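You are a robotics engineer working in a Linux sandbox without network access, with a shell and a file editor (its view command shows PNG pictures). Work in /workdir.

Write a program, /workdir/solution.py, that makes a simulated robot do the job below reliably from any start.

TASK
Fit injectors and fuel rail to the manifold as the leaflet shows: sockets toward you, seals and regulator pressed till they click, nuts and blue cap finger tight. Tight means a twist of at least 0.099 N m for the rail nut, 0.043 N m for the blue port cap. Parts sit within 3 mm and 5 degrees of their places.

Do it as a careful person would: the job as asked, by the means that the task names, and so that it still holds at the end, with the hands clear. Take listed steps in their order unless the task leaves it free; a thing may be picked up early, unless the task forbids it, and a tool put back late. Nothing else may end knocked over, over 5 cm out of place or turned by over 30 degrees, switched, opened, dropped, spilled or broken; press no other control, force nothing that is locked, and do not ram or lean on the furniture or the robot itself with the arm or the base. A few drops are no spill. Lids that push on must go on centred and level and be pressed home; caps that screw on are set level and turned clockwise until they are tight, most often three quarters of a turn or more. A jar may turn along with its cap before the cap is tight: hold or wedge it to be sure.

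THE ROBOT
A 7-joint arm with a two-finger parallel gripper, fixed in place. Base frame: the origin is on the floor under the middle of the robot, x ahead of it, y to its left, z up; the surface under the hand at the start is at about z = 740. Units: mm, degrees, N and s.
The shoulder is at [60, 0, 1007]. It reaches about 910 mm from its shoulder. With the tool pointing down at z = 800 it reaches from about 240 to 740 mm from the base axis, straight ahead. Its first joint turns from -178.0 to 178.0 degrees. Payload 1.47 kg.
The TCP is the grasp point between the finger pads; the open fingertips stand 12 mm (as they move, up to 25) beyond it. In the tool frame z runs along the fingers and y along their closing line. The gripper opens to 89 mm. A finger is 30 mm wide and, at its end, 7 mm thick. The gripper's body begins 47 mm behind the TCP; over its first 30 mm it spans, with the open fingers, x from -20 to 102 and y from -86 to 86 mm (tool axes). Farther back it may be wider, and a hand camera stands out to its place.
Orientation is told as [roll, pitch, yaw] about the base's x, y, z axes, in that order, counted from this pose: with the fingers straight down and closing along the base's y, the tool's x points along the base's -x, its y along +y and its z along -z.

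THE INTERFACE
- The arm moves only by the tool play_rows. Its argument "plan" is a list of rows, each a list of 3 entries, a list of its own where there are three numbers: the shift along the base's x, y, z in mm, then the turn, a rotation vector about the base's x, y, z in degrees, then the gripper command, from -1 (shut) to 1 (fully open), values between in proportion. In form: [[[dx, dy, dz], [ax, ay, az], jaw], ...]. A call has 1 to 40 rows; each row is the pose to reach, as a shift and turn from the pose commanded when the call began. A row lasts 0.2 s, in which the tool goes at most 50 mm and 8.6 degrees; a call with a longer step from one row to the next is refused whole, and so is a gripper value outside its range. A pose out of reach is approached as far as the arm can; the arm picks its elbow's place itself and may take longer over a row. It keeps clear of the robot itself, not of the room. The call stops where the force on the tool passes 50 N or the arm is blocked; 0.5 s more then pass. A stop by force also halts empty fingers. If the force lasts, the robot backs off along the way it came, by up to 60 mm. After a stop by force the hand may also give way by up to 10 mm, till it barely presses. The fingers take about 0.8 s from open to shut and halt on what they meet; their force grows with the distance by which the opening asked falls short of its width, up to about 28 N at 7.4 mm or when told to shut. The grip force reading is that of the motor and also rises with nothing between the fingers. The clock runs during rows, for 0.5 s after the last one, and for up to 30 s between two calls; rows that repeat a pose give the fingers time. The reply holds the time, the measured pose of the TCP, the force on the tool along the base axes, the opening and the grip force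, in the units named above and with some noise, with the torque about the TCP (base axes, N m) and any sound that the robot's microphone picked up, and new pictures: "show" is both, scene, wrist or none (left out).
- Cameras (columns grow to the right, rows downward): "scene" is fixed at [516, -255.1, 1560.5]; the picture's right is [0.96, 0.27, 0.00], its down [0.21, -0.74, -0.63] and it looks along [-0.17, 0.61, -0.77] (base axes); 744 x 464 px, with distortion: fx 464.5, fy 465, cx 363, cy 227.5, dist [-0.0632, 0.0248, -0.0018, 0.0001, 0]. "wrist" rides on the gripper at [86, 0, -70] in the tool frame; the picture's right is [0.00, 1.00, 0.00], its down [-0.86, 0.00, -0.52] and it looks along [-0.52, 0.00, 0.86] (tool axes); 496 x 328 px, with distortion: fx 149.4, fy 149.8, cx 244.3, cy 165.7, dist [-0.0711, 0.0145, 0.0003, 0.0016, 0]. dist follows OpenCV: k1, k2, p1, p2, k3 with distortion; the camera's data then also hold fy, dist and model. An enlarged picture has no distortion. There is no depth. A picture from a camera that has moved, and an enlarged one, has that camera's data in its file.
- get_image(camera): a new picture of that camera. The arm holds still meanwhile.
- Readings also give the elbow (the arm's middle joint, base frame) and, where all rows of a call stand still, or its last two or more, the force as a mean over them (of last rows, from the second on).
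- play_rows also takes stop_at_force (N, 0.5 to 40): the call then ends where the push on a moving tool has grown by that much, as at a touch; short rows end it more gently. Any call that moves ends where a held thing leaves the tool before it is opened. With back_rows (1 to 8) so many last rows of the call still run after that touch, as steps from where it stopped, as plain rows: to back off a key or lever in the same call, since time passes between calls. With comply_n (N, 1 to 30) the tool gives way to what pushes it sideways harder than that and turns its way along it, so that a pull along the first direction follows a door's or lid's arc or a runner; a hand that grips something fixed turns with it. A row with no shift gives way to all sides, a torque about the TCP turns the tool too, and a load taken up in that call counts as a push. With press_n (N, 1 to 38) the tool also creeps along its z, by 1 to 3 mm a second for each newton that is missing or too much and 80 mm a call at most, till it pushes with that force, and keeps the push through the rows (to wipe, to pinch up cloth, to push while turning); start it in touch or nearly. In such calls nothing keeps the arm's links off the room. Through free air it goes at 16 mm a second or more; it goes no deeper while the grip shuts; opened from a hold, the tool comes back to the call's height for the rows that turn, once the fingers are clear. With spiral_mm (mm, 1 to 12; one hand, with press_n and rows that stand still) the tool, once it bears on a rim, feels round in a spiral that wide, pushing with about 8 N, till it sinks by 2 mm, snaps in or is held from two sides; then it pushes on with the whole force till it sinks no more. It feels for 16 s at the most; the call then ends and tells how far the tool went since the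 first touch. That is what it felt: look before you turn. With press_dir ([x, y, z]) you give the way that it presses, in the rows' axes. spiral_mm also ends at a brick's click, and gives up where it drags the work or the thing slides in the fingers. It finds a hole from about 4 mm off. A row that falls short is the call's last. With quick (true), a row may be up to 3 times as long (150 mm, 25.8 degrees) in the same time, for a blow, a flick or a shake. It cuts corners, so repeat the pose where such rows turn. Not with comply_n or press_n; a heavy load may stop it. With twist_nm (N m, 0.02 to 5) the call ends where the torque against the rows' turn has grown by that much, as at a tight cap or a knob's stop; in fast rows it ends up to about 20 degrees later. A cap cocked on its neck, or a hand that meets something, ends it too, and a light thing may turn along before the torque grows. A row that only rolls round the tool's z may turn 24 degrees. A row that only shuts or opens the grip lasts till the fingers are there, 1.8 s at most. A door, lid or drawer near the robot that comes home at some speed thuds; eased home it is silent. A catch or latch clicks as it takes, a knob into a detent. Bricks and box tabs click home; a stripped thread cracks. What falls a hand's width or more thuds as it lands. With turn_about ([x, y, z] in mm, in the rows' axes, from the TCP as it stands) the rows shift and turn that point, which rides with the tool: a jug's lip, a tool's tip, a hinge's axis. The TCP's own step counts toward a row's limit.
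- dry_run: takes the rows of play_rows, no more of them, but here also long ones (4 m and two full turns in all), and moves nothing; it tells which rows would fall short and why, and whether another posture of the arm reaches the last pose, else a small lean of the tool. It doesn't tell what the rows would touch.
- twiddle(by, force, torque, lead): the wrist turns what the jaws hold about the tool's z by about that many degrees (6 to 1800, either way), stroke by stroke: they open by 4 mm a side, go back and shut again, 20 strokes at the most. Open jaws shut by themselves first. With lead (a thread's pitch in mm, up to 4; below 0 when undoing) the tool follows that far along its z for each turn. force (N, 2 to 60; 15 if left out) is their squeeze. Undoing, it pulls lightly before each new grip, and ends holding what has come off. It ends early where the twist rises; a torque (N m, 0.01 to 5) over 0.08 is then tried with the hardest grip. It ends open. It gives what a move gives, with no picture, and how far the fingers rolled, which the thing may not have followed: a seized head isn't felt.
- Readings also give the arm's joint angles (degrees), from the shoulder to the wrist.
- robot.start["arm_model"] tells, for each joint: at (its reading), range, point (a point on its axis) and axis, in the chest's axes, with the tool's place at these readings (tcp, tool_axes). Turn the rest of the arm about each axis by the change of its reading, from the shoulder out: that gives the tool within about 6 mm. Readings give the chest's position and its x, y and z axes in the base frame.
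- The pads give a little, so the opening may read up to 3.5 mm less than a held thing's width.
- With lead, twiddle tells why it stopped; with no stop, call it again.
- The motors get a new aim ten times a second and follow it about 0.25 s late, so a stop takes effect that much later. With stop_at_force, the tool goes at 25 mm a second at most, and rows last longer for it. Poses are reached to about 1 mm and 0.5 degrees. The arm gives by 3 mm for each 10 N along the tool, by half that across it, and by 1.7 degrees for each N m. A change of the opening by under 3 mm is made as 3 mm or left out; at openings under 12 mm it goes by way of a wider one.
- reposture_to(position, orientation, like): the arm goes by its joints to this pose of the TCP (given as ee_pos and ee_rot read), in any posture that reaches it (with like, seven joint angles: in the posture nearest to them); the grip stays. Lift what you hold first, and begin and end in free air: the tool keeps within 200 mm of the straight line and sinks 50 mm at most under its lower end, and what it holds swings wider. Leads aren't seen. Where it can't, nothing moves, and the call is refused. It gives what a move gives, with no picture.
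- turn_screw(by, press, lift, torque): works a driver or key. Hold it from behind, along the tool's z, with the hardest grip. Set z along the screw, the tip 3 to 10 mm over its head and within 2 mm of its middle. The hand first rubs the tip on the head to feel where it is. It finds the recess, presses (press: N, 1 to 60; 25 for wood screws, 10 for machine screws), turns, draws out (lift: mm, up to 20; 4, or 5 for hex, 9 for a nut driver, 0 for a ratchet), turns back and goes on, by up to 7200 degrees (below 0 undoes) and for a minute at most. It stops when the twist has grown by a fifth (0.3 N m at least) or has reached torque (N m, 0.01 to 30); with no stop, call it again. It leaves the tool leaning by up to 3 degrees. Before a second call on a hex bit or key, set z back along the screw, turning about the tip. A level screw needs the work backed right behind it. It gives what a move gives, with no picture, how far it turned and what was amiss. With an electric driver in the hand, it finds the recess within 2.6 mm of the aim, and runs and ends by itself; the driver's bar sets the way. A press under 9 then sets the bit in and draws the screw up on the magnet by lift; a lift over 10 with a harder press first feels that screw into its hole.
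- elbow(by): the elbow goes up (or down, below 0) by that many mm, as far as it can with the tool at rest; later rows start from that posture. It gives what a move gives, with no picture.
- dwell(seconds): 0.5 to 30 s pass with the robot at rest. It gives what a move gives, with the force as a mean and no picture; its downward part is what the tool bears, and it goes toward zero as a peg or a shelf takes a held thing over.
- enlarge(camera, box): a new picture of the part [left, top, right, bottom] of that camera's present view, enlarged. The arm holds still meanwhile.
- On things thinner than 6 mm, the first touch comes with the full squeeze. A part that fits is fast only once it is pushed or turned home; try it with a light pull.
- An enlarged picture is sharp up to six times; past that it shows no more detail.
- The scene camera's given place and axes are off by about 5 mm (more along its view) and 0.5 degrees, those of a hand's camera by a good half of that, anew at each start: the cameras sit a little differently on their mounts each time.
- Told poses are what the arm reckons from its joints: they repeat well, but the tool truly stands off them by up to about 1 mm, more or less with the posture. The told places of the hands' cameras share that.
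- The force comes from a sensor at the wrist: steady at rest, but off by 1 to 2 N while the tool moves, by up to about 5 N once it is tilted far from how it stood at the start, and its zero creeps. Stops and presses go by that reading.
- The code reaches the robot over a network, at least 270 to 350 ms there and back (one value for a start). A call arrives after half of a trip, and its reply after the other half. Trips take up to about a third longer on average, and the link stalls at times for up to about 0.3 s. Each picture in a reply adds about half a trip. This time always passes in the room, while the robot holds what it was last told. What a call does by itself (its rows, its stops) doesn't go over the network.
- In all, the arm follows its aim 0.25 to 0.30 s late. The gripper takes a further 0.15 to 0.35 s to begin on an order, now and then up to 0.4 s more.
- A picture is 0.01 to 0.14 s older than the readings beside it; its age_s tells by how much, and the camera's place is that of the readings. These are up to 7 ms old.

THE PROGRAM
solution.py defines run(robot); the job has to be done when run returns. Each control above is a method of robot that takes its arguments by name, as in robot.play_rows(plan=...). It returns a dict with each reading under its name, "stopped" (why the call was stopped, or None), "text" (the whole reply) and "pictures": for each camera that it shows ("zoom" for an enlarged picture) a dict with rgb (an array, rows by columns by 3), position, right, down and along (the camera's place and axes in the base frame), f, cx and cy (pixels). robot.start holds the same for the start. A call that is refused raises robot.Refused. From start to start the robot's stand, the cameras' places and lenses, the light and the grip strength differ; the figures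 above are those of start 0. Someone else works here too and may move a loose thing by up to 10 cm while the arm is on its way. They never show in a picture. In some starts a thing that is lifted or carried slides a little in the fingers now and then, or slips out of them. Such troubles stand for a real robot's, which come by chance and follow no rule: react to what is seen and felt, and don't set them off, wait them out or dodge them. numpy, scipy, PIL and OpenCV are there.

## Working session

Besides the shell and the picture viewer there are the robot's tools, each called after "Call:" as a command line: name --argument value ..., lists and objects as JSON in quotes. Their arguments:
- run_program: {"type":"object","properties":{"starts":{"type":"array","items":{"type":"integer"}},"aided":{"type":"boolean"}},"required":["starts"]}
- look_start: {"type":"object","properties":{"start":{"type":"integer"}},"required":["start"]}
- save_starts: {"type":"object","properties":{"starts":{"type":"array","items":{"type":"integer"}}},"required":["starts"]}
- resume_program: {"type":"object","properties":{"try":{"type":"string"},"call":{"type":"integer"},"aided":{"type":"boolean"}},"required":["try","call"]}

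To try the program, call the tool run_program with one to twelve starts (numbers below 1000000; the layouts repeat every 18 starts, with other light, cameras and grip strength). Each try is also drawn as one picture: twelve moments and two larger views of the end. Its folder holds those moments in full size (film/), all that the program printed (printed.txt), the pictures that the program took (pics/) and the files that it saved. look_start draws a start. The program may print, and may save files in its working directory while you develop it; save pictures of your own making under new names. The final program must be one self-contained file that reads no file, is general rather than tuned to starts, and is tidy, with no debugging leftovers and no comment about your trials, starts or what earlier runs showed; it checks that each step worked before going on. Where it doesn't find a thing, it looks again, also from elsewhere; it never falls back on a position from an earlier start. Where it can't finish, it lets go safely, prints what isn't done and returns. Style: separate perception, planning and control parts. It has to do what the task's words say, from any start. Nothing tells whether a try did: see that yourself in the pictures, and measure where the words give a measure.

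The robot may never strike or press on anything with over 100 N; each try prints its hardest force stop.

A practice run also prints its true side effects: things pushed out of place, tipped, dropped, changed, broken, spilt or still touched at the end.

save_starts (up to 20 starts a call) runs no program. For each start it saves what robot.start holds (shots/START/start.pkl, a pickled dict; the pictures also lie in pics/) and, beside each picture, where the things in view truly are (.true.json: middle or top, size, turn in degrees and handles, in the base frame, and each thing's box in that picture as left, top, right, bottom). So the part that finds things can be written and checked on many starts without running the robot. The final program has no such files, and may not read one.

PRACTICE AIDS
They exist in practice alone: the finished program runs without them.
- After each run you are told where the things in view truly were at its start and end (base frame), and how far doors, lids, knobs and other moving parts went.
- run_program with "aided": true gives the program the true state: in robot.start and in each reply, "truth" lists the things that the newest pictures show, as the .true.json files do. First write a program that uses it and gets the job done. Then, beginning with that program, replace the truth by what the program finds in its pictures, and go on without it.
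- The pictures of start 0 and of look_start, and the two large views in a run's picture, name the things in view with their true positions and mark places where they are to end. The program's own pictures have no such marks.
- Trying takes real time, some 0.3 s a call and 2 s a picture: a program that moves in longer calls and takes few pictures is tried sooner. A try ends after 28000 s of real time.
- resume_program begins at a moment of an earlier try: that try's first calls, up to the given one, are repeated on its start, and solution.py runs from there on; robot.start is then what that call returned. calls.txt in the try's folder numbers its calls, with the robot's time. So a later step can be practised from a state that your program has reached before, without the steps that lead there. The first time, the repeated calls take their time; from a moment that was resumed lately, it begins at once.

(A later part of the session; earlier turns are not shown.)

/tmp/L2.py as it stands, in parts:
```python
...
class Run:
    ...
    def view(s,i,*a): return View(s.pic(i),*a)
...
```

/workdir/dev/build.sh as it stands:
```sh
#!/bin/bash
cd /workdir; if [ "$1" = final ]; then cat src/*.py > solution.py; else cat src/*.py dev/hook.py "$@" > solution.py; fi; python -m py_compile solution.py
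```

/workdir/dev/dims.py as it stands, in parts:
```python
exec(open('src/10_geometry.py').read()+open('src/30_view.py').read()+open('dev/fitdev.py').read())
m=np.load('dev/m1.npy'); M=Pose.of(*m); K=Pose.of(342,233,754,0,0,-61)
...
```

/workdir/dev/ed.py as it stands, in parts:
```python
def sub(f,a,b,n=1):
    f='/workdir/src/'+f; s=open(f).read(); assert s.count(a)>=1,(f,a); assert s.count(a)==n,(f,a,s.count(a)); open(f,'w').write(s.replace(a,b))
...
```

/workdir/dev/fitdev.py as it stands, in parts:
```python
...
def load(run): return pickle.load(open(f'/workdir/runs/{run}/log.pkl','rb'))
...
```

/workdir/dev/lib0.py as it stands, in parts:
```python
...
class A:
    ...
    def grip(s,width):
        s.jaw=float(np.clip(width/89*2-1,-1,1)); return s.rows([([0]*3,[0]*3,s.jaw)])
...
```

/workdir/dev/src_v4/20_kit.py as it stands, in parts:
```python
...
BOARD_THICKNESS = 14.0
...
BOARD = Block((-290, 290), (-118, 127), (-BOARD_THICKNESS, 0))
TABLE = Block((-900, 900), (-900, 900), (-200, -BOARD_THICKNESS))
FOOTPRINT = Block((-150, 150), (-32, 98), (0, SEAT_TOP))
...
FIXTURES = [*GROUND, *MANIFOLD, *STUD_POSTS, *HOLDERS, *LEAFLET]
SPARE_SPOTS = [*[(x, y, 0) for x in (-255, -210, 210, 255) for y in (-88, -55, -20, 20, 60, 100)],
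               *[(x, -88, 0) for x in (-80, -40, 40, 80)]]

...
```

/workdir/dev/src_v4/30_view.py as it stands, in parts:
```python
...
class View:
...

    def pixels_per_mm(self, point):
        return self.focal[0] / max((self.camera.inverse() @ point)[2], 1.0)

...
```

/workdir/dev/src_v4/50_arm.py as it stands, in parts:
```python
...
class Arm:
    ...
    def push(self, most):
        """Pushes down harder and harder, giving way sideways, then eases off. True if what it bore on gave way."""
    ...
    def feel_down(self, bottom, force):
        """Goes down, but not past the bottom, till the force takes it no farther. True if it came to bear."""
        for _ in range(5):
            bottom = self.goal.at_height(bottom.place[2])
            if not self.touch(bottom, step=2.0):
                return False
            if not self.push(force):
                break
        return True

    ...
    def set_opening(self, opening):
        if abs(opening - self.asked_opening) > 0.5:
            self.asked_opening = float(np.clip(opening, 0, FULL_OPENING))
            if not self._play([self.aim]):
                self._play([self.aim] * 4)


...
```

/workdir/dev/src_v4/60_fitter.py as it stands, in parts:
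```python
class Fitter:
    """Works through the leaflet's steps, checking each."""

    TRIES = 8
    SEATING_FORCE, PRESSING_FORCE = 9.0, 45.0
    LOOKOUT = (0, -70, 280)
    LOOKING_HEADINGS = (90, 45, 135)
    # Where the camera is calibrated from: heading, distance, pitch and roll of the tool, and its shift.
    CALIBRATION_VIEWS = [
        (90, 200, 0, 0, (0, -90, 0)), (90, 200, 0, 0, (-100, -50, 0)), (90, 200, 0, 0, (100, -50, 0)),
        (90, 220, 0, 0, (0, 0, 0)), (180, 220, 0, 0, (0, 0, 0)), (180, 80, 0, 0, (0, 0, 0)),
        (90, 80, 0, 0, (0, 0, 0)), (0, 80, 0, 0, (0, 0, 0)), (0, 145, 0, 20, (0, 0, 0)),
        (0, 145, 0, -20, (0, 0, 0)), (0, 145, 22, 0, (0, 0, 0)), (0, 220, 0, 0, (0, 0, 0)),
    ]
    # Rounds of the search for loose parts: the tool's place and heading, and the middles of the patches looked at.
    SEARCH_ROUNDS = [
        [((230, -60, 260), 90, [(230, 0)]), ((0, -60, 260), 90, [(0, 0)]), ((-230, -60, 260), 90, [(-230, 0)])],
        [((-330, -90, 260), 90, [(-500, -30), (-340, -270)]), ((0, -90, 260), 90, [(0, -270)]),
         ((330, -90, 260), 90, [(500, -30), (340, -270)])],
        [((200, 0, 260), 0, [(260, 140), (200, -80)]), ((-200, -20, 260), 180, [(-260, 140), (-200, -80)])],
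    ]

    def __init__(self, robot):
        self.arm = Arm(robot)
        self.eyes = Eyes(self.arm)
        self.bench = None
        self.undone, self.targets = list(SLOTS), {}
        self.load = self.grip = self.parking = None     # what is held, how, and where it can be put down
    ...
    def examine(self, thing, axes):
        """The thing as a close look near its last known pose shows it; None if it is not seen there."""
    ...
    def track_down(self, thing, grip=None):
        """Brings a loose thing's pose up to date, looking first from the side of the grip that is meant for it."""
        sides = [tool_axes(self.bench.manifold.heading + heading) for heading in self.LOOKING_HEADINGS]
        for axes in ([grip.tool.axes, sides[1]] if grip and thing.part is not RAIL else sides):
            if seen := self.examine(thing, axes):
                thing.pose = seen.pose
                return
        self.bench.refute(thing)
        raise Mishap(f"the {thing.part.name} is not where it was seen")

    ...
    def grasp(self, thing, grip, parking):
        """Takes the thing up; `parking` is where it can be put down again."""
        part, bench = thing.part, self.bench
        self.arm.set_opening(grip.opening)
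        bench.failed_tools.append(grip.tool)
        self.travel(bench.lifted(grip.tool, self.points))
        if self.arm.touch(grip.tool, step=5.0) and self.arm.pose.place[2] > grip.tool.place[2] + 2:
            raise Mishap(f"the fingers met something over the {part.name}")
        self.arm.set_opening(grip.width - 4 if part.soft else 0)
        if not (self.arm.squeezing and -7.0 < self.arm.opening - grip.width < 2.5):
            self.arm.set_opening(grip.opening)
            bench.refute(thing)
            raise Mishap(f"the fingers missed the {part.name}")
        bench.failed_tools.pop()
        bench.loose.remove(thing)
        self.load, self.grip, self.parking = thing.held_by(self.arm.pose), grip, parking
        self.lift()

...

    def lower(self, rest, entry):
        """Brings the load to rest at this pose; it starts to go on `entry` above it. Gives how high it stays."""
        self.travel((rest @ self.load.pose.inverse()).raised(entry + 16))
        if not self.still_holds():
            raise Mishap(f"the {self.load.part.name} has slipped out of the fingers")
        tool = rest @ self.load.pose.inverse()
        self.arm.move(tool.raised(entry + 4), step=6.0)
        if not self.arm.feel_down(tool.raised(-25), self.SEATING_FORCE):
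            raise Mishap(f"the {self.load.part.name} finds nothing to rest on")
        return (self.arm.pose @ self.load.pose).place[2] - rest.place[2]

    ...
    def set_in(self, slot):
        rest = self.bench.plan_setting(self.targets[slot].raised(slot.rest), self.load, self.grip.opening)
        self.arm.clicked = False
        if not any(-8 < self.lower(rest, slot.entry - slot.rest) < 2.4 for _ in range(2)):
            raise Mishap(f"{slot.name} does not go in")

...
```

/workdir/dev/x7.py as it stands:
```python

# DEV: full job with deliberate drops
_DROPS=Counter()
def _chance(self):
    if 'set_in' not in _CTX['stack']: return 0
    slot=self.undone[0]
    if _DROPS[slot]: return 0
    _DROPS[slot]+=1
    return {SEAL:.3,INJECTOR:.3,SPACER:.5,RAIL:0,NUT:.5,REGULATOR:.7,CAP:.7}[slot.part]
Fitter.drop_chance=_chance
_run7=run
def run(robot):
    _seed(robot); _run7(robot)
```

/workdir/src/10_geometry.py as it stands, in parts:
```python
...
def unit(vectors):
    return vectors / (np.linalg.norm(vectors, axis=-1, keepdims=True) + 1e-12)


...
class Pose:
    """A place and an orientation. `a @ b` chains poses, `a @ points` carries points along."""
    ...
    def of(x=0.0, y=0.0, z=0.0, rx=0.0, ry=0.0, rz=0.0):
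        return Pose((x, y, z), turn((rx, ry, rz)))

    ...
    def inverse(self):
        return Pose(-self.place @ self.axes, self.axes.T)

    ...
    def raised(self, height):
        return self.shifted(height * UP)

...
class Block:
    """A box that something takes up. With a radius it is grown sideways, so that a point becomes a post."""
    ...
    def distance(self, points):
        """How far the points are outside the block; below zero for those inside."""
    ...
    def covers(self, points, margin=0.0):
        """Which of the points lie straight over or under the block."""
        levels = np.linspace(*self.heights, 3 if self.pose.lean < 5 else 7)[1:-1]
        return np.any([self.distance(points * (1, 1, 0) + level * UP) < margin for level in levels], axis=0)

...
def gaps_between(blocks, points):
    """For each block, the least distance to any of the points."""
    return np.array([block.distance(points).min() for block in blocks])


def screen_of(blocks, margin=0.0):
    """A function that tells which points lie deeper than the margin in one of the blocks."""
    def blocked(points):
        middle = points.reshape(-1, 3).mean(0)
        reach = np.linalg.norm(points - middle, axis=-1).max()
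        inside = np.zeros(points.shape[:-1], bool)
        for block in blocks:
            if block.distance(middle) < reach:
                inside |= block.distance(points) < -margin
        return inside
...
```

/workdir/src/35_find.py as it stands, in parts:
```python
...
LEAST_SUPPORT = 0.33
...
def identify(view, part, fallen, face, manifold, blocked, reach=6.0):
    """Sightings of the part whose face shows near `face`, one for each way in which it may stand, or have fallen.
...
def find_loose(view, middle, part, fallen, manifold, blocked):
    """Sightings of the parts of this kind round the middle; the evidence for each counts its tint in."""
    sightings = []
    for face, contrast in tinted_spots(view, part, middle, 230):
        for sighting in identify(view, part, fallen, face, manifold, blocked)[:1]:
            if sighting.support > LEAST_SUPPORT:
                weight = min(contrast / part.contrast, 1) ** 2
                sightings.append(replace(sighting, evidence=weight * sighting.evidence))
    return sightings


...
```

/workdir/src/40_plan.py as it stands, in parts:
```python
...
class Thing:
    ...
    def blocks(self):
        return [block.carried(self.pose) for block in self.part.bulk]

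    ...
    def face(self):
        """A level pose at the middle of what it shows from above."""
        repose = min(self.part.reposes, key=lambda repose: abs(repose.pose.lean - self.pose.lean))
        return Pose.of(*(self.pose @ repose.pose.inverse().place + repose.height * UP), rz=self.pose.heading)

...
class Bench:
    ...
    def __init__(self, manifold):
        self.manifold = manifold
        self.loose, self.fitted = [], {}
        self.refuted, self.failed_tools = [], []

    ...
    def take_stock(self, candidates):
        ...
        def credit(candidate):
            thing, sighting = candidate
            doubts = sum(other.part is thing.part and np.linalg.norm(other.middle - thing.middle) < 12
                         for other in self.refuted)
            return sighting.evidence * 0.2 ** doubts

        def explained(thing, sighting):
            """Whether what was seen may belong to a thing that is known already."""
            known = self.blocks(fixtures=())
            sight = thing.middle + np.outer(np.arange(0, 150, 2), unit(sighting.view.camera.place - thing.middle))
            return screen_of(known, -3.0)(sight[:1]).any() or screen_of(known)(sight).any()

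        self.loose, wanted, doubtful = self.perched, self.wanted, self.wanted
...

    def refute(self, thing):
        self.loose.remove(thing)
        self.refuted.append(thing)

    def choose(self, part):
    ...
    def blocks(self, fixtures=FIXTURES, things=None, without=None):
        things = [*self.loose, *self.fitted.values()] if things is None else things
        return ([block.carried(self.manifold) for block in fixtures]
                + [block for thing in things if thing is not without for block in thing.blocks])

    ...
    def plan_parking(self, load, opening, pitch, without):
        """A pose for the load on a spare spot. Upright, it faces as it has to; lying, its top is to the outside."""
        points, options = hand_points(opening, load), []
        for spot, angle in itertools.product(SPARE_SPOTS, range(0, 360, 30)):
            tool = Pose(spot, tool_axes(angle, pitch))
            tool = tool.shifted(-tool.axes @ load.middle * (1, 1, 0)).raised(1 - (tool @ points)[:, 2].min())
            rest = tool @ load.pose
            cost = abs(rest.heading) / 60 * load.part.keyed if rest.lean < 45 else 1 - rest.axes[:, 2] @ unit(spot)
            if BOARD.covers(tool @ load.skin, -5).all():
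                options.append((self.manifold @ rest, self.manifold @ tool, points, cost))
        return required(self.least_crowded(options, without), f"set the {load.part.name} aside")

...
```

```bash
cd /workdir && cat > /tmp/e.py <<'EOF'
exec(open('/workdir/dev/ed.py').read())
sub('10_geometry.py','if block.distance(middle) < reach:','if block.distance(middle) <= reach - margin:')
sub('20_kit.py','TABLE = Block((-900, 900), (-900, 900), (-200, -BOARD_THICKNESS))',
    'TABLE = Block((-600, 600), (0, 800), (-200, -BOARD_THICKNESS), pose=Pose.of(53, -202, rz=16))')
sub('20_kit.py','''SPARE_SPOTS = [*[(x, y, 0) for x in (-255, -210, 210, 255) for y in (-88, -55, -20, 20, 60, 100)],
               *[(x, -88, 0) for x in (-80, -40, 40, 80)]]''',
'''SPARE_SPOTS = [*[(x, y, 0) for x in (-210, 210, 255) for y in (-20, 20, 60, 100)], (-210, -55, 0),
               *[(x, -88, 0) for x in (-255, -210, -80, -40, 40, 80)]]''')
sub('40_plan.py','''            doubts = sum(other.part is thing.part and np.linalg.norm(other.middle - thing.middle) < 12
                         for other in self.refuted)
            return sighting.evidence * 0.2 ** doubts
''','''            return sighting.evidence * np.prod([share for other, share in self.doubts if other.part is thing.part
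                                                and np.linalg.norm(other.middle - thing.middle) < 12])
''')
sub('40_plan.py','self.refuted, self.failed_tools = [], []','self.doubts, self.failed_tools = [], []')
sub('40_plan.py','''            known = self.blocks(fixtures=())
            sight = thing.middle + np.outer(np.arange(0, 150, 2), unit(sighting.view.camera.place - thing.middle))
            return screen_of(known, -3.0)(sight[:1]).any() or screen_of(known)(sight).any()
''','''            sight = thing.middle + np.outer(np.arange(0, 150, 2), unit(sighting.view.camera.place - thing.middle))
            return self.coincides(thing) or screen_of(self.blocks(fixtures=()))(sight).any()
''')
sub('40_plan.py','''    def refute(self, thing):
        self.loose.remove(thing)
        self.refuted.append(thing)
''','''    def coincides(self, thing, without=None):
        """Whether the thing would be where another one is."""
        others = self.blocks(fixtures=(), without=without)
        return bool(others) and gaps_between(others, thing.middle).min() < 3

    def doubt(self, thing, share):
        """Forgets the thing; what is seen in its place from now on keeps this share of its credit."""
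        self.loose.remove(thing)
        self.doubts.append((thing, share))
''')
sub('40_plan.py','''            if BOARD.covers(tool @ load.skin, -5).all():
''','''            cost += 4 * any(np.linalg.norm(thing.middle - self.manifold @ spot) < 35 for thing, _ in self.doubts)
            if BOARD.covers(tool @ load.skin, -5).all():
''')
sub('60_fitter.py','TRIES = 8','TRIES = 12')
sub('60_fitter.py','''        [((-330, -90, 260), 90, [(-500, -30), (-340, -270)]), ((0, -90, 260), 90, [(0, -270)]),
         ((330, -90, 260), 90, [(500, -30), (340, -270)])],
''','''        [((-330, -90, 260), 90, [(-480, -30), (-380, -220)]), ((0, -90, 260), 90, [(-20, -180)]),
         ((330, -90, 260), 90, [(440, 20)])],
''')
sub('60_fitter.py','''            if seen := self.examine(thing, axes):
                thing.pose = seen.pose
                return
        self.bench.refute(thing)
''','''            seen = self.examine(thing, axes)
            if seen and not self.bench.coincides(seen, without=thing):
                thing.pose = seen.pose
                return
        self.bench.doubt(thing, 0.2)
''')
sub('60_fitter.py','''        if not (self.arm.squeezing and -7.0 < self.arm.opening - grip.width < 2.5):
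            self.arm.set_opening(grip.opening)
            bench.refute(thing)
''','''        if not (self.arm.squeezing and -(12.0 if part.soft else 7.0) < self.arm.opening - grip.width < 2.5):
            self.arm.set_opening(grip.opening)
            bench.doubt(thing, 0.6)
''')
sub('60_fitter.py','''    def lower(self, rest, entry):
''','''    def lower(self, rest, entry, force=0.0):
''')
sub('60_fitter.py','tool.raised(-25), self.SEATING_FORCE):','tool.raised(-25), force):')
sub('60_fitter.py','''        if not any(-8 < self.lower(rest, slot.entry - slot.rest) < 2.4 for _ in range(2)):
''','''        if not any(-8 < self.lower(rest, slot.entry - slot.rest, self.SEATING_FORCE) < 2.4 for _ in range(2)):
''')
sub('50_arm.py','if not self.push(force):','if not force or not self.push(force):')
EOF
python /tmp/e.py && grep -n "refute" src/*.py dev/t1[125].py; cat dev/t15.py; cat dev/t12.py; sed -n 60,100p runs/024_start30/trace.txt | cut -c1-260
```

```text
# the survey's stock taking on logged pictures, against the truth at the end (census) or the tray: t15.py run[:call]
exec(open('/workdir/dev/man.py').read())
for a in sys.argv[1:]:
    n,call=(a.split(':')+['0'])[:2]; R,K,mount,grey=setup(n); B=Bench(K); blocked=B.screen(things=[]); t0=time.time()
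    ids=[i for i,p in enumerate(R.pics) if 'survey' in p['stack'] and p['call']>=int(call)][:3]
    views=[(R.view(i,mount,grey),K@Pose.of(x,0)) for i,x in zip(ids,(230,0,-230))]; C=[]; doubt=list(B.wanted)
    C+=[(Thing(p,s.pose),s) for p in doubt for v,m in views for s in find_loose(v,m,p,False,K,blocked)]
    doubt=B.take_stock(C); ev={id(t):s.evidence for t,s in C}; known=B.blocks(fixtures=())
    msg=f'{a} {time.time()-t0:.0f}s doubt {[p.name for p in doubt]} '
    for p in B.wanted:
        false=[(s.evidence,(K.inverse()@t.middle).round()) for t,s in C if t.part is p and not screen_of(known,-10)(t.middle[None]).any()]
        msg+=f'{p.name[:3]} {min([ev[id(t)] for t in B.loose if t.part is p],default=0):.0f}'+''.join(f' X{e:.0f}{m.astype(int)}' for e,m in sorted(false,key=lambda f:-f[0])[:1] if e>5)+'; '
    print(msg,flush=True)
# plan the whole normal job in every layout
exec(open('/workdir/dev/man.py').read())
def tray(K):
    T=[(INJECTOR,-264,-49+50*i,2) for i in range(4)]+[(SEAL,-207,-49+50*i,0) for i in range(4)]+[(NUT,207,-49,0),(NUT,207,1,0),(SPACER,205,50,0),(SPACER,205,100,0),(CAP,258,-15,0),(REGULATOR,262,75,2),(RAIL,0,-90.7,0)]
    return [Thing(p,K@Pose.of(x,y,z)) for p,x,y,z in T]
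if __name__=='__main__':
  seen=[]
  for n in range(18):
    S=pickle.load(open(f'/workdir/shots/{n}/start.pkl','rb'))
    import json
    T=[json.load(open(f)) for f in glob.glob(f'/workdir/shots/{n}/**/*scene*.true.json',recursive=True)][0]
    T=T if isinstance(T,list) else T.get('things',T)
    t=[x for x in T if 'red' in x['name']][0]
    K=Pose.of(*t['centre'][:2],754,0,0,t['yaw'])@Pose.of(0,78.8,0)
    if any(np.linalg.norm(K.place-k.place)<3 for k in seen): continue
    seen.append(K); B=Bench(K); B.loose=tray(K); msg=f'{n} {K.place.round()} {K.heading:.0f}:'; t0=time.time()
    for slot in SLOTS:
        th=B.choose(slot.part); g=B.plan_grip(th,isinstance(slot.fastening,Thread))
        if not g: msg+=f' [{slot.name} NO GRIP]'; B.loose.remove(th); B.fitted[slot]=Thing(slot.part,K@Pose(slot.home),slot); continue
        load=th.held_by(g.tool); B.loose.remove(th)
        gap=gaps_between(B.blocks(fixtures=[b for b in FIXTURES if b not in GROUND]),g.tool@hand_points(g.opening)).min()
        try:
            rest=B.plan_setting((K@Pose(slot.home)).raised(slot.rest),load,g.opening); tool=rest@load.pose.inverse()
            gap2=gaps_between(B.blocks(),tool@hand_points(g.opening)).min()
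            B.fitted[slot]=Thing(slot.part,rest,slot)
            msg+=f' {slot.name[:3]} p{np.degrees(np.arcsin(g.tool.axes[2,0])):.0f} h{wrapped(g.tool.heading-K.heading):.0f}>{wrapped(tool.heading-K.heading):.0f} g{gap:.0f}/{gap2:.0f}{"" if in_reach(tool) else " FAR"};'
            if isinstance(slot.fastening,Snap): B.plan_press(B.fitted[slot],slot.fastening)
        except Mishap as e: msg+=f' [{e}]'
    print(msg,'%.0fs'%(time.time()-t0),flush=True)
[200 512s] measure_slot (seal 4) -> P[126.03   0.5   58.5 ]h0.0l0.0 
[205 522s]   examine (seaP[-258.03 -261.31   -3.  ]h17.8l90.0,ndarray) -> None 
[209 532s]   examine (seaP[-258.03 -261.31   -3.  ]h17.8l90.0,ndarray) -> None 
[213 544s]   examine (seaP[-258.03 -261.31   -3.  ]h17.8l90.0,ndarray) -> None 
[213 544s]  track_down (seaP[-258.03 -261.31   -3.  ]h17.8l90.0,None) RAISED Mishap the seal is not where it was seen
[213 544s] pick_up (seal 4) RAISED Mishap the seal is not where it was seen
[214 547s] empty_hand () -> None 
[220 560s]  patch_views ((((230,-60,260),90,((230,0))),((0,-60,260),90,((0,0))),((-230,-60,260),90,((-230,0))))) -> ((View,P[230.   0.   0.]h0.0l0.0),(View,P[0. 0. 0.]h0.0l0.0),(View,P[-230.    0.    0.]h0.0l0.0)) 
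[228 602s]  patch_views ((((-330,-90,260),90,((-500,-30),(-340,-270))),((0,-90,260),90,((0,-270))),((330,-90,260),90,((500,-30),(340,-270))))) -> ((View,P[-500.  -30.    0.]h0.0l0.0),(View,P[-340. -270.    0.]h0.0l0.0),(View,P[   0. -270.    0.]h0.0l0.0),(View
[228 602s] survey () -> None rai[ 0 -91 23] inj[-264 -51  34] inj[-264 100  34] reg[262 76 24] spa[205 50 15] inj[-264  -1  34] spa[205 100 15] inj[-264  50  34] nut[207  0  6] blu[258 -15  8] nut[207 -50  6] sea[-125 -301  -3]l90
[232 639s] measure_slot (seal 4) -> P[126.03   0.49  59.11]h0.0l0.0 
[236 648s]   examine (seaP[-120.28 -297.42   -3.  ]h-146.3l90.0,ndarray) -> None 
[240 657s]   examine (seaP[-120.28 -297.42   -3.  ]h-146.3l90.0,ndarray) -> None 
[244 667s]   examine (seaP[-120.28 -297.42   -3.  ]h-146.3l90.0,ndarray) -> None 
[244 667s]  track_down (seaP[-120.28 -297.42   -3.  ]h-146.3l90.0,None) RAISED Mishap the seal is not where it was seen
[244 667s] pick_up (seal 4) RAISED Mishap the seal is not where it was seen
[245 670s] empty_hand () -> None 
[251 682s]  patch_views ((((230,-60,260),90,((230,0))),((0,-60,260),90,((0,0))),((-230,-60,260),90,((-230,0))))) -> ((View,P[230.   0.   0.]h0.0l0.0),(View,P[0. 0. 0.]h0.0l0.0),(View,P[-230.    0.    0.]h0.0l0.0)) 
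[259 724s]  patch_views ((((-330,-90,260),90,((-500,-30),(-340,-270))),((0,-90,260),90,((0,-270))),((330,-90,260),90,((500,-30),(340,-270))))) -> ((View,P[-500.  -30.    0.]h0.0l0.0),(View,P[-340. -270.    0.]h0.0l0.0),(View,P[   0. -270.    0.]h0.0l0.0),(View
[259 724s] survey () -> None rai[ 0 -91 23] inj[-264 -51  34] spa[205 50 15] inj[-264 100  34] reg[262 75 24] inj[-264  -1  34] spa[205 100 15] inj[-265  50  34] nut[207  0  6] blu[258 -15  8] nut[207 -50  6] sea[ -84 -262  -3]l90
[264 763s] measure_slot (seal 4) -> P[126.01   0.7   58.92]h0.0l0.0 
[268 771s]   examine (seaP[ -77.98 -263.86   -3.  ]h160.4l90.0,ndarray) -> None 
[272 780s]   examine (seaP[ -77.98 -263.86   -3.  ]h160.4l90.0,ndarray) -> None 
[276 792s]   examine (seaP[ -77.98 -263.86   -3.  ]h160.4l90.0,ndarray) -> None 
[276 792s]  track_down (seaP[ -77.98 -263.86   -3.  ]h160.4l90.0,None) RAISED Mishap the seal is not where it was seen
[276 792s] pick_up (seal 4) RAISED Mishap the seal is not where it was seen
[277 795s] empty_hand () -> None 
[283 806s]  patch_views ((((230,-60,260),90,((230,0))),((0,-60,260),90,((0,0))),((-230,-60,260),90,((-230,0))))) -> ((View,P[230.   0.   0.]h0.0l0.0),(View,P[0. 0. 0.]h0.0l0.0),(View,P[-230.    0.    0.]h0.0l0.0)) 
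[283 806s] survey () -> None rai[ 0 -91 23] inj[-264 -51  34] inj[-264 100  34] spa[205 50 15] reg[262 75 24] inj[-264  0  34] spa[205 100 15] inj[-264  50  34] nut[207  0  6] blu[258 -15  8] nut[207 -50  6] sea[47 1 72]l90
[287 844s] measure_slot (seal 4) -> P[126.06   0.46  58.73]h0.0l0.0 
[291 850s]   examine (seaP[53.32  1.77 72.  ]h-173.2l90.0,ndarray) -> seaP[42.03  0.44 58.66]h-173.2l0.0 
[291 850s]  track_down (seaP[42.03  0.44 58.66]h-173.2l0.0,None) -> None 
[295 878s]    !! play_rows ['heard: pop'] 
[295 878s]   grasp (seaP[42.03  0.44 58.66]h-173.2l0.0,G(p0,w22/34),P[255. -88.   1.]h-150.0l0.0) -> None seaP[ 0.17  0.01 30.7 ]h-120.2l179.9 w21.6 f15.8 J[ 76  15 -35 119  12  49  28]
[297 882s]     still_holds () -> True seaP[ 0.17  0.31 31.2 ]h-120.2l179.9 w21.6 f15.3 J[ 66   5 -50 140   7  36 -18]
[302 892s]    lower (P[255. -88.   1.]h-150.0l0.0,16.00) -> -0.54 
[304 895s]   put_down () -> None 
[304 895s]  rescue (seaP[42.03  0.44 58.66]h-173.2l0.0) -> None 
[309 903s]   examine (seaP[254.92 -87.93   0.46]h-150.3l0.1,ndarray) -> seaP[255.34 -88.29  -0.02]h-150.3l0.0 
[309 903s]  track_down (seaP[255.34 -88.29  -0.02]h-150.3l0.0,G(p0,w22/34)) -> None 
[314 915s]  grasp (seaP[255.34 -88.29  -0.02]h-150.3l0.0,G(p0,w22/34),P[255.34 -88.29  -0.02]h-150.3l0.0) -> None seaP[ 0.24  0.   30.03]h-135.2l179.9 w18.4 f3.8 J[ 63   8 -48 141  10  34  -6]
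```

```bash
cd /workdir && cat > /tmp/e.py <<'EOF'
exec(open('/workdir/dev/ed.py').read())
sub('30_view.py','''    def pixels_per_mm(self, point):
''','''    def beyond_fingers(self, point):
        """Whether the point shows in the part of the hand camera's view that the fingers leave free."""
        _, down, along = self.camera.inverse() @ point
        return down < 0.06 * along

    def pixels_per_mm(self, point):
''')
sub('35_find.py','''        for sighting in identify(view, part, fallen, face, manifold, blocked)[:1]:
            if sighting.support > LEAST_SUPPORT:
                weight = min(contrast / part.contrast, 1) ** 2
                sightings.append(replace(sighting, evidence=weight * sighting.evidence))
''','''        found = view.beyond_fingers(face.place) and identify(view, part, fallen, face, manifold, blocked)
        if found and found[0].support > LEAST_SUPPORT:
            weight = min(contrast / part.contrast, 1) ** 2
            sightings.append(replace(found[0], evidence=weight * found[0].evidence))
''')
sub('60_fitter.py','''        [((-330, -90, 260), 90, [(-480, -30), (-380, -220)]), ((0, -90, 260), 90, [(-20, -180)]),
''','''        [((-330, -90, 260), 90, [(-460, -70), (-300, -150)]), ((0, -90, 260), 90, [(0, -150)]),
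''')
EOF
python /tmp/e.py && (python dev/t15.py 024_start28 024_start30 024_start33 & python dev/t12.py | cut -c1-420; wait)
```

```text
024_start28 40s doubt [] sea 56 X10[-122    1   67]; inj 91; spa 134; rai 877; nut 33 X9[-44 113   6]; reg 145; blu 56; 
0 [411. 271. 754.] -61: sea p0 h-180>-180 g12/4; sea p0 h-180>105 g12/4; sea p0 h-180>75 g12/4; sea p0 h-180>105 g13/4; inj p0 h90>90 g15/5; inj p0 h90>90 g15/5; inj p0 h90>90 g15/5; inj p0 h90>90 g7/5; spa p0 h0>120 g12/11; spa p0 h0>60 g13/11; rai p0 h-180>-180 g11/25; nut p0 h-30>105 g14/9; nut p0 h30>75 g7/9; reg p0 h60>75 g15/20; blu p0 h60>120 g40/10; 7s
1 [ 447. -134.  754.] -106: sea p0 h-180>75 g12/4; sea p0 h-180>105 g12/4; sea p0 h-180>75 g12/4; sea p0 h-180>0 g13/4; inj p0 h90>90 g15/5; inj p0 h90>90 g15/5; inj p0 h90>90 g15/5; inj p0 h90>90 g7/5; spa p0 h-0>120 g12/11; spa p0 h-0>60 g13/11; rai p0 h-0>-0 g11/25; nut p0 h-30>105 g14/9; nut p0 h30>75 g7/9; reg p0 h60>60 g15/20; blu p0 h60>105 g40/10; 6s
2 [511. 271. 754.] -61: sea p0 h-180>-180 g12/4; sea p0 h-180>105 g12/4; sea p0 h-180>75 g12/4; sea p0 h-180>105 g13/4; inj p0 h90>90 g15/5; inj p0 h90>90 g15/5; inj p0 h90>90 g15/5; inj p0 h90>90 g7/5; spa p0 h0>120 g12/11; spa p0 h0>60 g13/11; rai p0 h-180>-180 g11/25; nut p0 h-30>105 g14/9; nut p0 h30>75 g7/9; reg p0 h60>75 g15/20; blu p0 h60>105 g40/10; 7s
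3 [510. 321. 754.] -61: sea p0 h-180>-180 g12/4; sea p0 h-180>105 g12/4; sea p0 h-180>75 g12/4; sea p4 h165>105 g16/4; inj p0 h90>90 g15/5; inj p0 h90>90 g15/5; inj p0 h90>90 g15/5; inj p8 h90>90 g18/7; spa p0 h0>120 g12/11; spa p0 h0>60 g13/11; rai p0 h-180>-180 g11/25; nut p0 h-30>105 g14/9; nut p0 h30>75 g7/9; reg p0 h75>75 g15/20; blu p0 h75>105 g40/10; 7s
4 [461. 271. 754.] -61: sea p0 h-180>-180 g12/4; sea p0 h-180>105 g12/4; sea p0 h-180>75 g12/4; sea p0 h-180>105 g13/4; inj p0 h90>90 g15/5; inj p0 h90>90 g15/5; inj p0 h90>90 g15/5; inj p0 h90>90 g7/5; spa p0 h0>120 g12/11; spa p0 h0>60 g13/11; rai p0 h-180>-180 g11/25; nut p0 h-30>105 g14/9; nut p0 h30>75 g7/9; reg p0 h60>75 g15/20; blu p0 h60>105 g40/10; 7s
5 [411. 371. 754.] -61: sea p0 h-180>-180 g12/4; sea p0 h-180>105 g12/4; sea p0 h-180>75 g12/4; sea p0 h-180>105 g13/4; inj p0 h90>90 g15/5; inj p0 h90>90 g15/5; inj p0 h90>90 g15/5; inj p8 h90>90 g18/7; spa p0 h0>120 g12/11; spa p0 h0>120 g13/11; rai p0 h-180>-180 g11/25; nut p0 h-30>120 g14/9; nut p0 h30>90 g7/9; reg p0 h75>120 g15/20; blu p0 h75>120 g40/10; 7s
6 [511. 371. 754.] -61: sea p0 h-180>-180 g12/4; sea p0 h-180>105 g12/4; sea p4 h-180>75 g12/4; sea p12 h135>105 g11/5; inj p0 h90>90 g15/5; inj p0 h90>90 g15/5; inj p8 h90>90 g15/7; inj p20 h90>90 g15/10; spa p0 h0>120 g12/11; spa p0 h0>120 g13/11; rai p0 h-180>-180 g11/25; nut p0 h-30>105 g14/9; nut p0 h30>75 g7/9; reg p0 h75>120 g15/20; blu p0 h75>120 g40/10; 7s
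024_start30 43s doubt [] sea 69 X8[-122    1   67]; inj 115; spa 138; rai 848; nut 53 X10[ 43 115   6]; reg 172; blu 52; 
024_start33 39s doubt [] sea 60 X5[-58   3  49]; inj 99; spa 147 X8[ 276 -132    1]; rai 822; nut 32 X12[-44 114   6]; reg 158; blu 51; 
```

```bash
cd /workdir && rm -rf dev/src_v5 && cp -r src dev/src_v5 && dev/build.sh dev/drop.py dev/x7.py
```

```text
(no output)
```

Call:
run_program --starts '[36,37,38,39,40,41,42,43]' --aided true

```text
start 36: the program ran to its end; ended at 1991 s after 688 calls; force stops 0; side effects: none; picture: runs/025_start36/film.png
truly, at the start (base frame, mm): yellow injector middle [233.0, 475.0, 790.0], turned -61.0 degrees; yellow injector middle [277.0, 499.0, 790.0], turned -61.0 degrees; yellow injector middle [321.0, 524.0, 790.0], turned -61.0 degrees; yellow injector middle [365.0, 548.0, 790.0], turned -61.0 degrees; rail spacer middle [553.0, 116.0, 769.0], turned -61.0 degrees; rail spacer middle [597.0, 140.0, 769.0], turned -61.0 degrees; red fuel rail middle [342.0, 233.0, 777.0], turned -61.0 degrees; black injector seal middle [267.0, 429.0, 760.0], turned -61.0 degrees; black injector seal middle [311.0, 453.0, 760.0], turned -61.0 degrees; black injector seal middle [354.0, 477.0, 760.0], turned -61.0 degrees; black injector seal middle [398.0, 501.0, 760.0], turned -61.0 degrees; rail nut middle [467.0, 66.0, 759.0], turned -61.0 degrees; rail nut middle [511.0, 90.0, 759.0], turned -61.0 degrees; pressure regulator middle [603.0, 78.0, 780.0], turned -61.0 degrees; blue port cap middle [522.0, 38.0, 761.0], turned -61.0 degrees; inlet manifold middle [437.0, 286.0, 830.0], turned -61.0 degrees
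truly, at the end (base frame, mm): yellow injector middle [344.0, 379.0, 842.0], turned -61.0 degrees; yellow injector middle [385.0, 305.0, 842.0], turned -62.0 degrees; yellow injector middle [426.0, 231.0, 842.0], turned -60.0 degrees; yellow injector middle [466.0, 158.0, 842.0], turned -61.0 degrees; rail spacer middle [393.0, 359.0, 875.0], turned 59.0 degrees; rail spacer middle [474.0, 211.0, 875.0], turned -1.0 degrees; red fuel rail middle [308.0, 248.0, 778.0], turned -49.0 degrees; black injector seal middle [350.0, 382.0, 818.0], turned -60.0 degrees; black injector seal middle [391.0, 308.0, 818.0], turned -136.0 degrees; black injector seal middle [431.0, 235.0, 818.0], turned -166.0 degrees; black injector seal middle [472.0, 161.0, 818.0], turned -136.0 degrees; rail nut middle [467.0, 66.0, 759.0], turned -61.0 degrees; rail nut middle [511.0, 90.0, 759.0], turned -61.0 degrees; pressure regulator middle [603.0, 78.0, 780.0], turned -61.0 degrees; blue port cap middle [522.0, 38.0, 761.0], turned -61.0 degrees; inlet manifold middle [437.0, 286.0, 830.0], turned -61.0 degrees
Stopped, because no rail is found.
Not done: rail, nut 1, nut 2, regulator, blue cap

start 37: the program ran to its end; ended at 1072 s after 284 calls; force stops 0; side effects: none; picture: runs/025_start37/film.png
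truly, at the start (base frame, mm): yellow injector middle [466.0, 136.0, 790.0], turned -106.0 degrees; yellow injector middle [514.0, 122.0, 790.0], turned -106.0 degrees; yellow injector middle [562.0, 108.0, 790.0], turned -106.0 degrees; yellow injector middle [610.0, 94.0, 790.0], turned -106.0 degrees; rail spacer middle [438.0, -344.0, 769.0], turned -106.0 degrees; rail spacer middle [486.0, -358.0, 769.0], turned -106.0 degrees; red fuel rail middle [371.0, -112.0, 777.0], turned -106.0 degrees; black injector seal middle [456.0, 79.0, 760.0], turned -106.0 degrees; black injector seal middle [504.0, 65.0, 760.0], turned -106.0 degrees; black injector seal middle [552.0, 51.0, 760.0], turned -106.0 degrees; black injector seal middle [601.0, 38.0, 760.0], turned -106.0 degrees; rail nut middle [342.0, -319.0, 759.0], turned -106.0 degrees; rail nut middle [390.0, -332.0, 759.0], turned -106.0 degrees; pressure regulator middle [447.0, -406.0, 780.0], turned -106.0 degrees; blue port cap middle [361.0, -377.0, 761.0], turned -106.0 degrees
truly, at the end (base frame, mm): yellow injector middle [466.0, 136.0, 790.0], turned -106.0 degrees; yellow injector middle [514.0, 122.0, 790.0], turned -106.0 degrees; yellow injector middle [562.0, 108.0, 790.0], turned -106.0 degrees; yellow injector middle [610.0, 94.0, 790.0], turned -106.0 degrees; rail spacer middle [438.0, -344.0, 769.0], turned -106.0 degrees; rail spacer middle [486.0, -358.0, 769.0], turned -106.0 degrees; red fuel rail middle [371.0, -112.0, 777.0], turned -106.0 degrees; black injector seal middle [482.0, -13.0, 818.0], turned -141.0 degrees; black injector seal middle [521.0, 28.0, 760.0], turned -42.0 degrees; black injector seal middle [552.0, 51.0, 760.0], turned -106.0 degrees; black injector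 seal middle [601.0, 38.0, 760.0], turned -106.0 degrees; rail nut middle [342.0, -319.0, 759.0], turned -106.0 degrees; rail nut middle [390.0, -332.0, 759.0], turned -106.0 degrees; pressure regulator middle [447.0, -406.0, 780.0], turned -106.0 degrees; blue port cap middle [361.0, -377.0, 761.0], turned -106.0 degrees; inlet manifold middle [476.0, -142.0, 830.0], turned -106.0 degrees
Stopped, because the hand has no room to grip the seal.
Not done: seal 2, seal 3, seal 4, injector 1, injector 2, injector 3, injector 4, spacer 1, spacer 2, rail, nut 1, nut 2, regulator, blue cap

start 38: the program ran to its end; ended at 1848 s after 440 calls; force stops 0; side effects: none; picture: runs/025_start38/film.png
truly, at the start (base frame, mm): yellow injector middle [333.0, 475.0, 790.0], turned -61.0 degrees; yellow injector middle [377.0, 499.0, 790.0], turned -61.0 degrees; yellow injector middle [421.0, 524.0, 790.0], turned -61.0 degrees; yellow injector middle [465.0, 548.0, 790.0], turned -61.0 degrees; rail spacer middle [653.0, 116.0, 769.0], turned -61.0 degrees; rail spacer middle [697.0, 140.0, 769.0], turned -61.0 degrees; red fuel rail middle [442.0, 233.0, 777.0], turned -61.0 degrees; black injector seal middle [367.0, 429.0, 760.0], turned -61.0 degrees; black injector seal middle [411.0, 453.0, 760.0], turned -61.0 degrees; black injector seal middle [454.0, 477.0, 760.0], turned -61.0 degrees; black injector seal middle [498.0, 501.0, 760.0], turned -61.0 degrees; rail nut middle [567.0, 66.0, 759.0], turned -61.0 degrees; rail nut middle [611.0, 90.0, 759.0], turned -61.0 degrees; pressure regulator middle [703.0, 78.0, 780.0], turned -61.0 degrees; blue port cap middle [622.0, 38.0, 761.0], turned -61.0 degrees
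truly, at the end (base frame, mm): yellow injector middle [334.0, 475.0, 790.0], turned -61.0 degrees; yellow injector middle [377.0, 499.0, 790.0], turned -61.0 degrees; yellow injector middle [421.0, 524.0, 790.0], turned -61.0 degrees; yellow injector middle [465.0, 548.0, 790.0], turned -61.0 degrees; rail spacer middle [654.0, 116.0, 769.0], turned -61.0 degrees; rail spacer middle [697.0, 140.0, 769.0], turned -61.0 degrees; red fuel rail middle [442.0, 233.0, 777.0], turned -61.0 degrees; black injector seal middle [414.0, 421.0, 760.0], turned 101.0 degrees; black injector seal middle [450.0, 382.0, 818.0], turned -151.0 degrees; black injector seal middle [463.0, 429.0, 760.0], turned -92.0 degrees; black injector seal middle [498.0, 501.0, 760.0], turned -61.0 degrees; rail nut middle [567.0, 66.0, 759.0], turned -61.0 degrees; rail nut middle [611.0, 90.0, 759.0], turned -61.0 degrees; pressure regulator middle [703.0, 78.0, 780.0], turned -61.0 degrees; blue port cap middle [622.0, 38.0, 761.0], turned -61.0 degrees; inlet manifold middle [537.0, 286.0, 830.0], turned -61.0 degrees
Stopped, because the hand has no room to grip the seal.
Not done: seal 2, seal 3, seal 4, injector 1, injector 2, injector 3, injector 4, spacer 1, spacer 2, rail, nut 1, nut 2, regulator, blue cap

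start 39: the program ran to its end; ended at 2407 s after 820 calls; force stops 0; side effects: none; picture: runs/025_start39/film.png
truly, at the start (base frame, mm): yellow injector middle [333.0, 525.0, 790.0], turned -61.0 degrees; yellow injector middle [377.0, 549.0, 790.0], turned -61.0 degrees; yellow injector middle [421.0, 574.0, 790.0], turned -61.0 degrees; yellow injector middle [465.0, 598.0, 790.0], turned -61.0 degrees; rail spacer middle [653.0, 166.0, 769.0], turned -61.0 degrees; rail spacer middle [697.0, 190.0, 769.0], turned -61.0 degrees; red fuel rail middle [441.0, 283.0, 777.0], turned -61.0 degrees; black injector seal middle [367.0, 479.0, 760.0], turned -61.0 degrees; black injector seal middle [411.0, 503.0, 760.0], turned -61.0 degrees; black injector seal middle [454.0, 527.0, 760.0], turned -61.0 degrees; black injector seal middle [498.0, 551.0, 760.0], turned -61.0 degrees; rail nut middle [567.0, 116.0, 759.0], turned -61.0 degrees; rail nut middle [611.0, 140.0, 759.0], turned -61.0 degrees; pressure regulator middle [703.0, 128.0, 780.0], turned -61.0 degrees; blue port cap middle [622.0, 88.0, 761.0], turned -61.0 degrees
truly, at the end (base frame, mm): yellow injector middle [444.0, 429.0, 842.0], turned -61.0 degrees; yellow injector middle [485.0, 355.0, 842.0], turned -61.0 degrees; yellow injector middle [526.0, 282.0, 842.0], turned -61.0 degrees; yellow injector middle [566.0, 208.0, 842.0], turned -61.0 degrees; rail spacer middle [493.0, 408.0, 875.0], turned 65.0 degrees; rail spacer middle [575.0, 261.0, 875.0], turned 150.0 degrees; red fuel rail middle [522.0, 327.0, 886.0], turned -61.0 degrees; black injector seal middle [450.0, 432.0, 818.0], turned -46.0 degrees; black injector seal middle [491.0, 359.0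, 818.0], turned -136.0 degrees; black injector seal middle [531.0, 285.0, 818.0], turned -166.0 degrees; black injector seal middle [572.0, 212.0, 818.0], turned -121.0 degrees; rail nut middle [493.0, 408.0, 900.0], turned 67.0 degrees; rail nut middle [574.0, 261.0, 900.0], turned -23.0 degrees; pressure regulator middle [577.0, 203.0, 920.0], turned -61.0 degrees; blue port cap middle [446.0, 441.0, 907.0], turned -64.0 degrees; inlet manifold middle [538.0, 336.0, 830.0], turned -61.0 degrees
All is fitted.

start 40: the program ran to its end; ended at 2121 s after 716 calls; force stops 0; side effects: none; picture: runs/025_start40/film.png
truly, at the start (base frame, mm): yellow injector middle [283.0, 475.0, 790.0], turned -61.0 degrees; yellow injector middle [327.0, 499.0, 790.0], turned -61.0 degrees; yellow injector middle [371.0, 524.0, 790.0], turned -61.0 degrees; yellow injector middle [415.0, 548.0, 790.0], turned -61.0 degrees; rail spacer middle [603.0, 116.0, 769.0], turned -61.0 degrees; rail spacer middle [647.0, 140.0, 769.0], turned -61.0 degrees; red fuel rail middle [392.0, 233.0, 777.0], turned -61.0 degrees; black injector seal middle [317.0, 429.0, 760.0], turned -61.0 degrees; black injector seal middle [361.0, 453.0, 760.0], turned -61.0 degrees; black injector seal middle [404.0, 477.0, 760.0], turned -61.0 degrees; black injector seal middle [448.0, 501.0, 760.0], turned -61.0 degrees; rail nut middle [517.0, 66.0, 759.0], turned -61.0 degrees; rail nut middle [561.0, 90.0, 759.0], turned -61.0 degrees; pressure regulator middle [653.0, 78.0, 780.0], turned -61.0 degrees; blue port cap middle [572.0, 38.0, 761.0], turned -61.0 degrees; inlet manifold middle [487.0, 286.0, 830.0], turned -61.0 degrees
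truly, at the end (base frame, mm): yellow injector middle [394.0, 379.0, 842.0], turned -61.0 degrees; yellow injector middle [435.0, 305.0, 842.0], turned -61.0 degrees; yellow injector middle [475.0, 232.0, 842.0], turned -62.0 degrees; yellow injector middle [516.0, 158.0, 842.0], turned -61.0 degrees; rail spacer middle [555.0, 143.0, 763.0], turned -16.0 degrees; rail spacer middle [647.0, 140.0, 769.0], turned -61.0 degrees; red fuel rail middle [392.0, 233.0, 777.0], turned -61.0 degrees; black injector seal middle [522.0, 161.0, 818.0], turned -151.0 degrees; black injector seal middle [400.0, 382.0, 818.0], turned -151.0 degrees; black injector seal middle [441.0, 308.0, 818.0], turned -136.0 degrees; black injector seal middle [481.0, 235.0, 818.0], turned -166.0 degrees; rail nut middle [517.0, 66.0, 759.0], turned -61.0 degrees; rail nut middle [561.0, 90.0, 759.0], turned -61.0 degrees; pressure regulator middle [653.0, 78.0, 780.0], turned -61.0 degrees; blue port cap middle [572.0, 38.0, 761.0], turned -61.0 degrees; inlet manifold middle [487.0, 286.0, 830.0], turned -61.0 degrees
Stopped, because the hand has no room to grip the spacer.
Not done: spacer 1, spacer 2, rail, nut 1, nut 2, regulator, blue cap

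start 41: the program ran to its end; ended at 2726 s after 803 calls; force stops 0; side effects: none; picture: runs/025_start41/film.png
truly, at the start (base frame, mm): yellow injector middle [234.0, 575.0, 790.0], turned -61.0 degrees; yellow injector middle [277.0, 599.0, 790.0], turned -61.0 degrees; yellow injector middle [321.0, 624.0, 790.0], turned -61.0 degrees; yellow injector middle [365.0, 648.0, 790.0], turned -61.0 degrees; rail spacer middle [554.0, 216.0, 769.0], turned -61.0 degrees; rail spacer middle [597.0, 240.0, 769.0], turned -61.0 degrees; red fuel rail middle [342.0, 333.0, 777.0], turned -61.0 degrees; black injector seal middle [267.0, 529.0, 760.0], turned -61.0 degrees; black injector seal middle [311.0, 553.0, 760.0], turned -61.0 degrees; black injector seal middle [354.0, 577.0, 760.0], turned -61.0 degrees; black injector seal middle [398.0, 601.0, 760.0], turned -61.0 degrees; rail nut middle [467.0, 166.0, 759.0], turned -61.0 degrees; rail nut middle [511.0, 190.0, 759.0], turned -61.0 degrees; pressure regulator middle [603.0, 178.0, 780.0], turned -61.0 degrees; blue port cap middle [522.0, 138.0, 761.0], turned -61.0 degrees
truly, at the end (base frame, mm): yellow injector middle [234.0, 575.0, 790.0], turned -61.0 degrees; yellow injector middle [277.0, 599.0, 790.0], turned -61.0 degrees; yellow injector middle [321.0, 624.0, 790.0], turned -61.0 degrees; yellow injector middle [365.0, 648.0, 790.0], turned -61.0 degrees; rail spacer middle [554.0, 216.0, 769.0], turned -61.0 degrees; rail spacer middle [597.0, 240.0, 769.0], turned -61.0 degrees; red fuel rail middle [342.0, 333.0, 777.0], turned -61.0 degrees; black injector seal middle [350.0, 482.0, 818.0], turned -62.0 degrees; black injector seal middle [290.0, 576.0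, 765.0], turned -26.0 degrees; black injector seal middle [391.0, 409.0, 818.0], turned -136.0 degrees; black injector seal middle [431.0, 335.0, 818.0], turned -166.0 degrees; rail nut middle [467.0, 166.0, 759.0], turned -61.0 degrees; rail nut middle [511.0, 190.0, 759.0], turned -61.0 degrees; pressure regulator middle [603.0, 178.0, 780.0], turned -61.0 degrees; blue port cap middle [522.0, 138.0, 761.0], turned -61.0 degrees; inlet manifold middle [437.0, 386.0, 830.0], turned -61.0 degrees
Stopped, because the hand has no room to grip the seal.
Not done: seal 4, injector 1, injector 2, injector 3, injector 4, spacer 1, spacer 2, rail, nut 1, nut 2, regulator, blue cap

start 42: the program ran to its end; ended at 1892 s after 640 calls; force stops 0; side effects: none; picture: runs/025_start42/film.png
truly, at the start (base frame, mm): yellow injector middle [333.0, 575.0, 790.0], turned -61.0 degrees; yellow injector middle [377.0, 599.0, 790.0], turned -61.0 degrees; yellow injector middle [421.0, 624.0, 790.0], turned -61.0 degrees; yellow injector middle [465.0, 648.0, 790.0], turned -61.0 degrees; rail spacer middle [653.0, 216.0, 769.0], turned -61.0 degrees; rail spacer middle [697.0, 240.0, 769.0], turned -61.0 degrees; red fuel rail middle [441.0, 333.0, 777.0], turned -61.0 degrees; black injector seal middle [367.0, 529.0, 760.0], turned -61.0 degrees; black injector seal middle [411.0, 553.0, 760.0], turned -61.0 degrees; black injector seal middle [454.0, 577.0, 760.0], turned -61.0 degrees; black injector seal middle [498.0, 601.0, 760.0], turned -61.0 degrees; rail nut middle [567.0, 166.0, 759.0], turned -61.0 degrees; rail nut middle [611.0, 190.0, 759.0], turned -61.0 degrees; pressure regulator middle [703.0, 178.0, 780.0], turned -61.0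 degrees; blue port cap middle [622.0, 138.0, 761.0], turned -61.0 degrees
truly, at the end (base frame, mm): yellow injector middle [444.0, 479.0, 842.0], turned -61.0 degrees; yellow injector middle [485.0, 405.0, 842.0], turned -61.0 degrees; yellow injector middle [525.0, 332.0, 842.0], turned -61.0 degrees; yellow injector middle [566.0, 258.0, 842.0], turned -61.0 degrees; rail spacer middle [493.0, 457.0, 875.0], turned 66.0 degrees; rail spacer middle [574.0, 311.0, 875.0], turned 59.0 degrees; red fuel rail middle [521.0, 378.0, 886.0], turned -61.0 degrees; black injector seal middle [450.0, 482.0, 818.0], turned -47.0 degrees; black injector seal middle [572.0, 261.0, 818.0], turned -15.0 degrees; black injector seal middle [491.0, 409.0, 818.0], turned -92.0 degrees; black injector seal middle [531.0, 335.0, 818.0], turned -122.0 degrees; rail nut middle [493.0, 458.0, 900.0], turned 78.0 degrees; rail nut middle [574.0, 311.0, 900.0], turned 51.0 degrees; pressure regulator middle [576.0, 253.0, 920.0], turned -61.0 degrees; blue port cap middle [445.0, 491.0, 907.0], turned -23.0 degrees; inlet manifold middle [537.0, 386.0, 830.0], turned -61.0 degrees
All is fitted.

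start 43: the program ran to its end; ended at 444 s after 196 calls; force stops 0; side effects: none; picture: runs/025_start43/film.png
truly, at the start (base frame, mm): yellow injector middle [233.0, 475.0, 790.0], turned -61.0 degrees; yellow injector middle [277.0, 499.0, 790.0], turned -61.0 degrees; yellow injector middle [321.0, 524.0, 790.0], turned -61.0 degrees; yellow injector middle [365.0, 548.0, 790.0], turned -61.0 degrees; rail spacer middle [553.0, 116.0, 769.0], turned -61.0 degrees; rail spacer middle [597.0, 140.0, 769.0], turned -61.0 degrees; red fuel rail middle [342.0, 233.0, 777.0], turned -61.0 degrees; black injector seal middle [267.0, 429.0, 760.0], turned -61.0 degrees; black injector seal middle [311.0, 453.0, 760.0], turned -61.0 degrees; black injector seal middle [354.0, 477.0, 760.0], turned -61.0 degrees; black injector seal middle [398.0, 501.0, 760.0], turned -61.0 degrees; rail nut middle [467.0, 66.0, 759.0], turned -61.0 degrees; rail nut middle [511.0, 90.0, 759.0], turned -61.0 degrees; pressure regulator middle [603.0, 78.0, 780.0], turned -61.0 degrees; blue port cap middle [522.0, 38.0, 761.0], turned -61.0 degrees; inlet manifold middle [437.0, 286.0, 830.0], turned -61.0 degrees
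truly, at the end (base frame, mm): yellow injector middle [233.0, 475.0, 790.0], turned -61.0 degrees; yellow injector middle [277.0, 499.0, 790.0], turned -61.0 degrees; yellow injector middle [321.0, 524.0, 790.0], turned -61.0 degrees; yellow injector middle [365.0, 548.0, 790.0], turned -61.0 degrees; rail spacer middle [553.0, 116.0, 769.0], turned -61.0 degrees; red fuel rail middle [342.0, 233.0, 777.0], turned -61.0 degrees; black injector seal middle [195.0, 432.0, 765.0], turned 165.0 degrees; black injector seal middle [354.0, 476.0, 760.0], turned -61.0 degrees; black injector seal middle [398.0, 501.0, 760.0], turned -61.0 degrees; rail nut middle [467.0, 66.0, 759.0], turned -61.0 degrees; rail nut middle [511.0, 90.0, 759.0], turned -61.0 degrees; pressure regulator middle [603.0, 78.0, 780.0], turned -61.0 degrees; blue port cap middle [522.0, 38.0, 761.0], turned -61.0 degrees; fuel rail kit board middle [415.0, 274.0, 756.0], turned -61.0 degrees; inlet manifold middle [437.0, 286.0, 830.0], turned -61.0 degrees; fuel rail leaflet middle [644.0, 504.0, 873.0], turned -45.0 degrees
Stopped, because the arm does not get to its goal.
Not done: seal 2, seal 3, seal 4, injector 1, injector 2, injector 3, injector 4, spacer 1, spacer 2, rail, nut 1, nut 2, regulator, blue cap
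```

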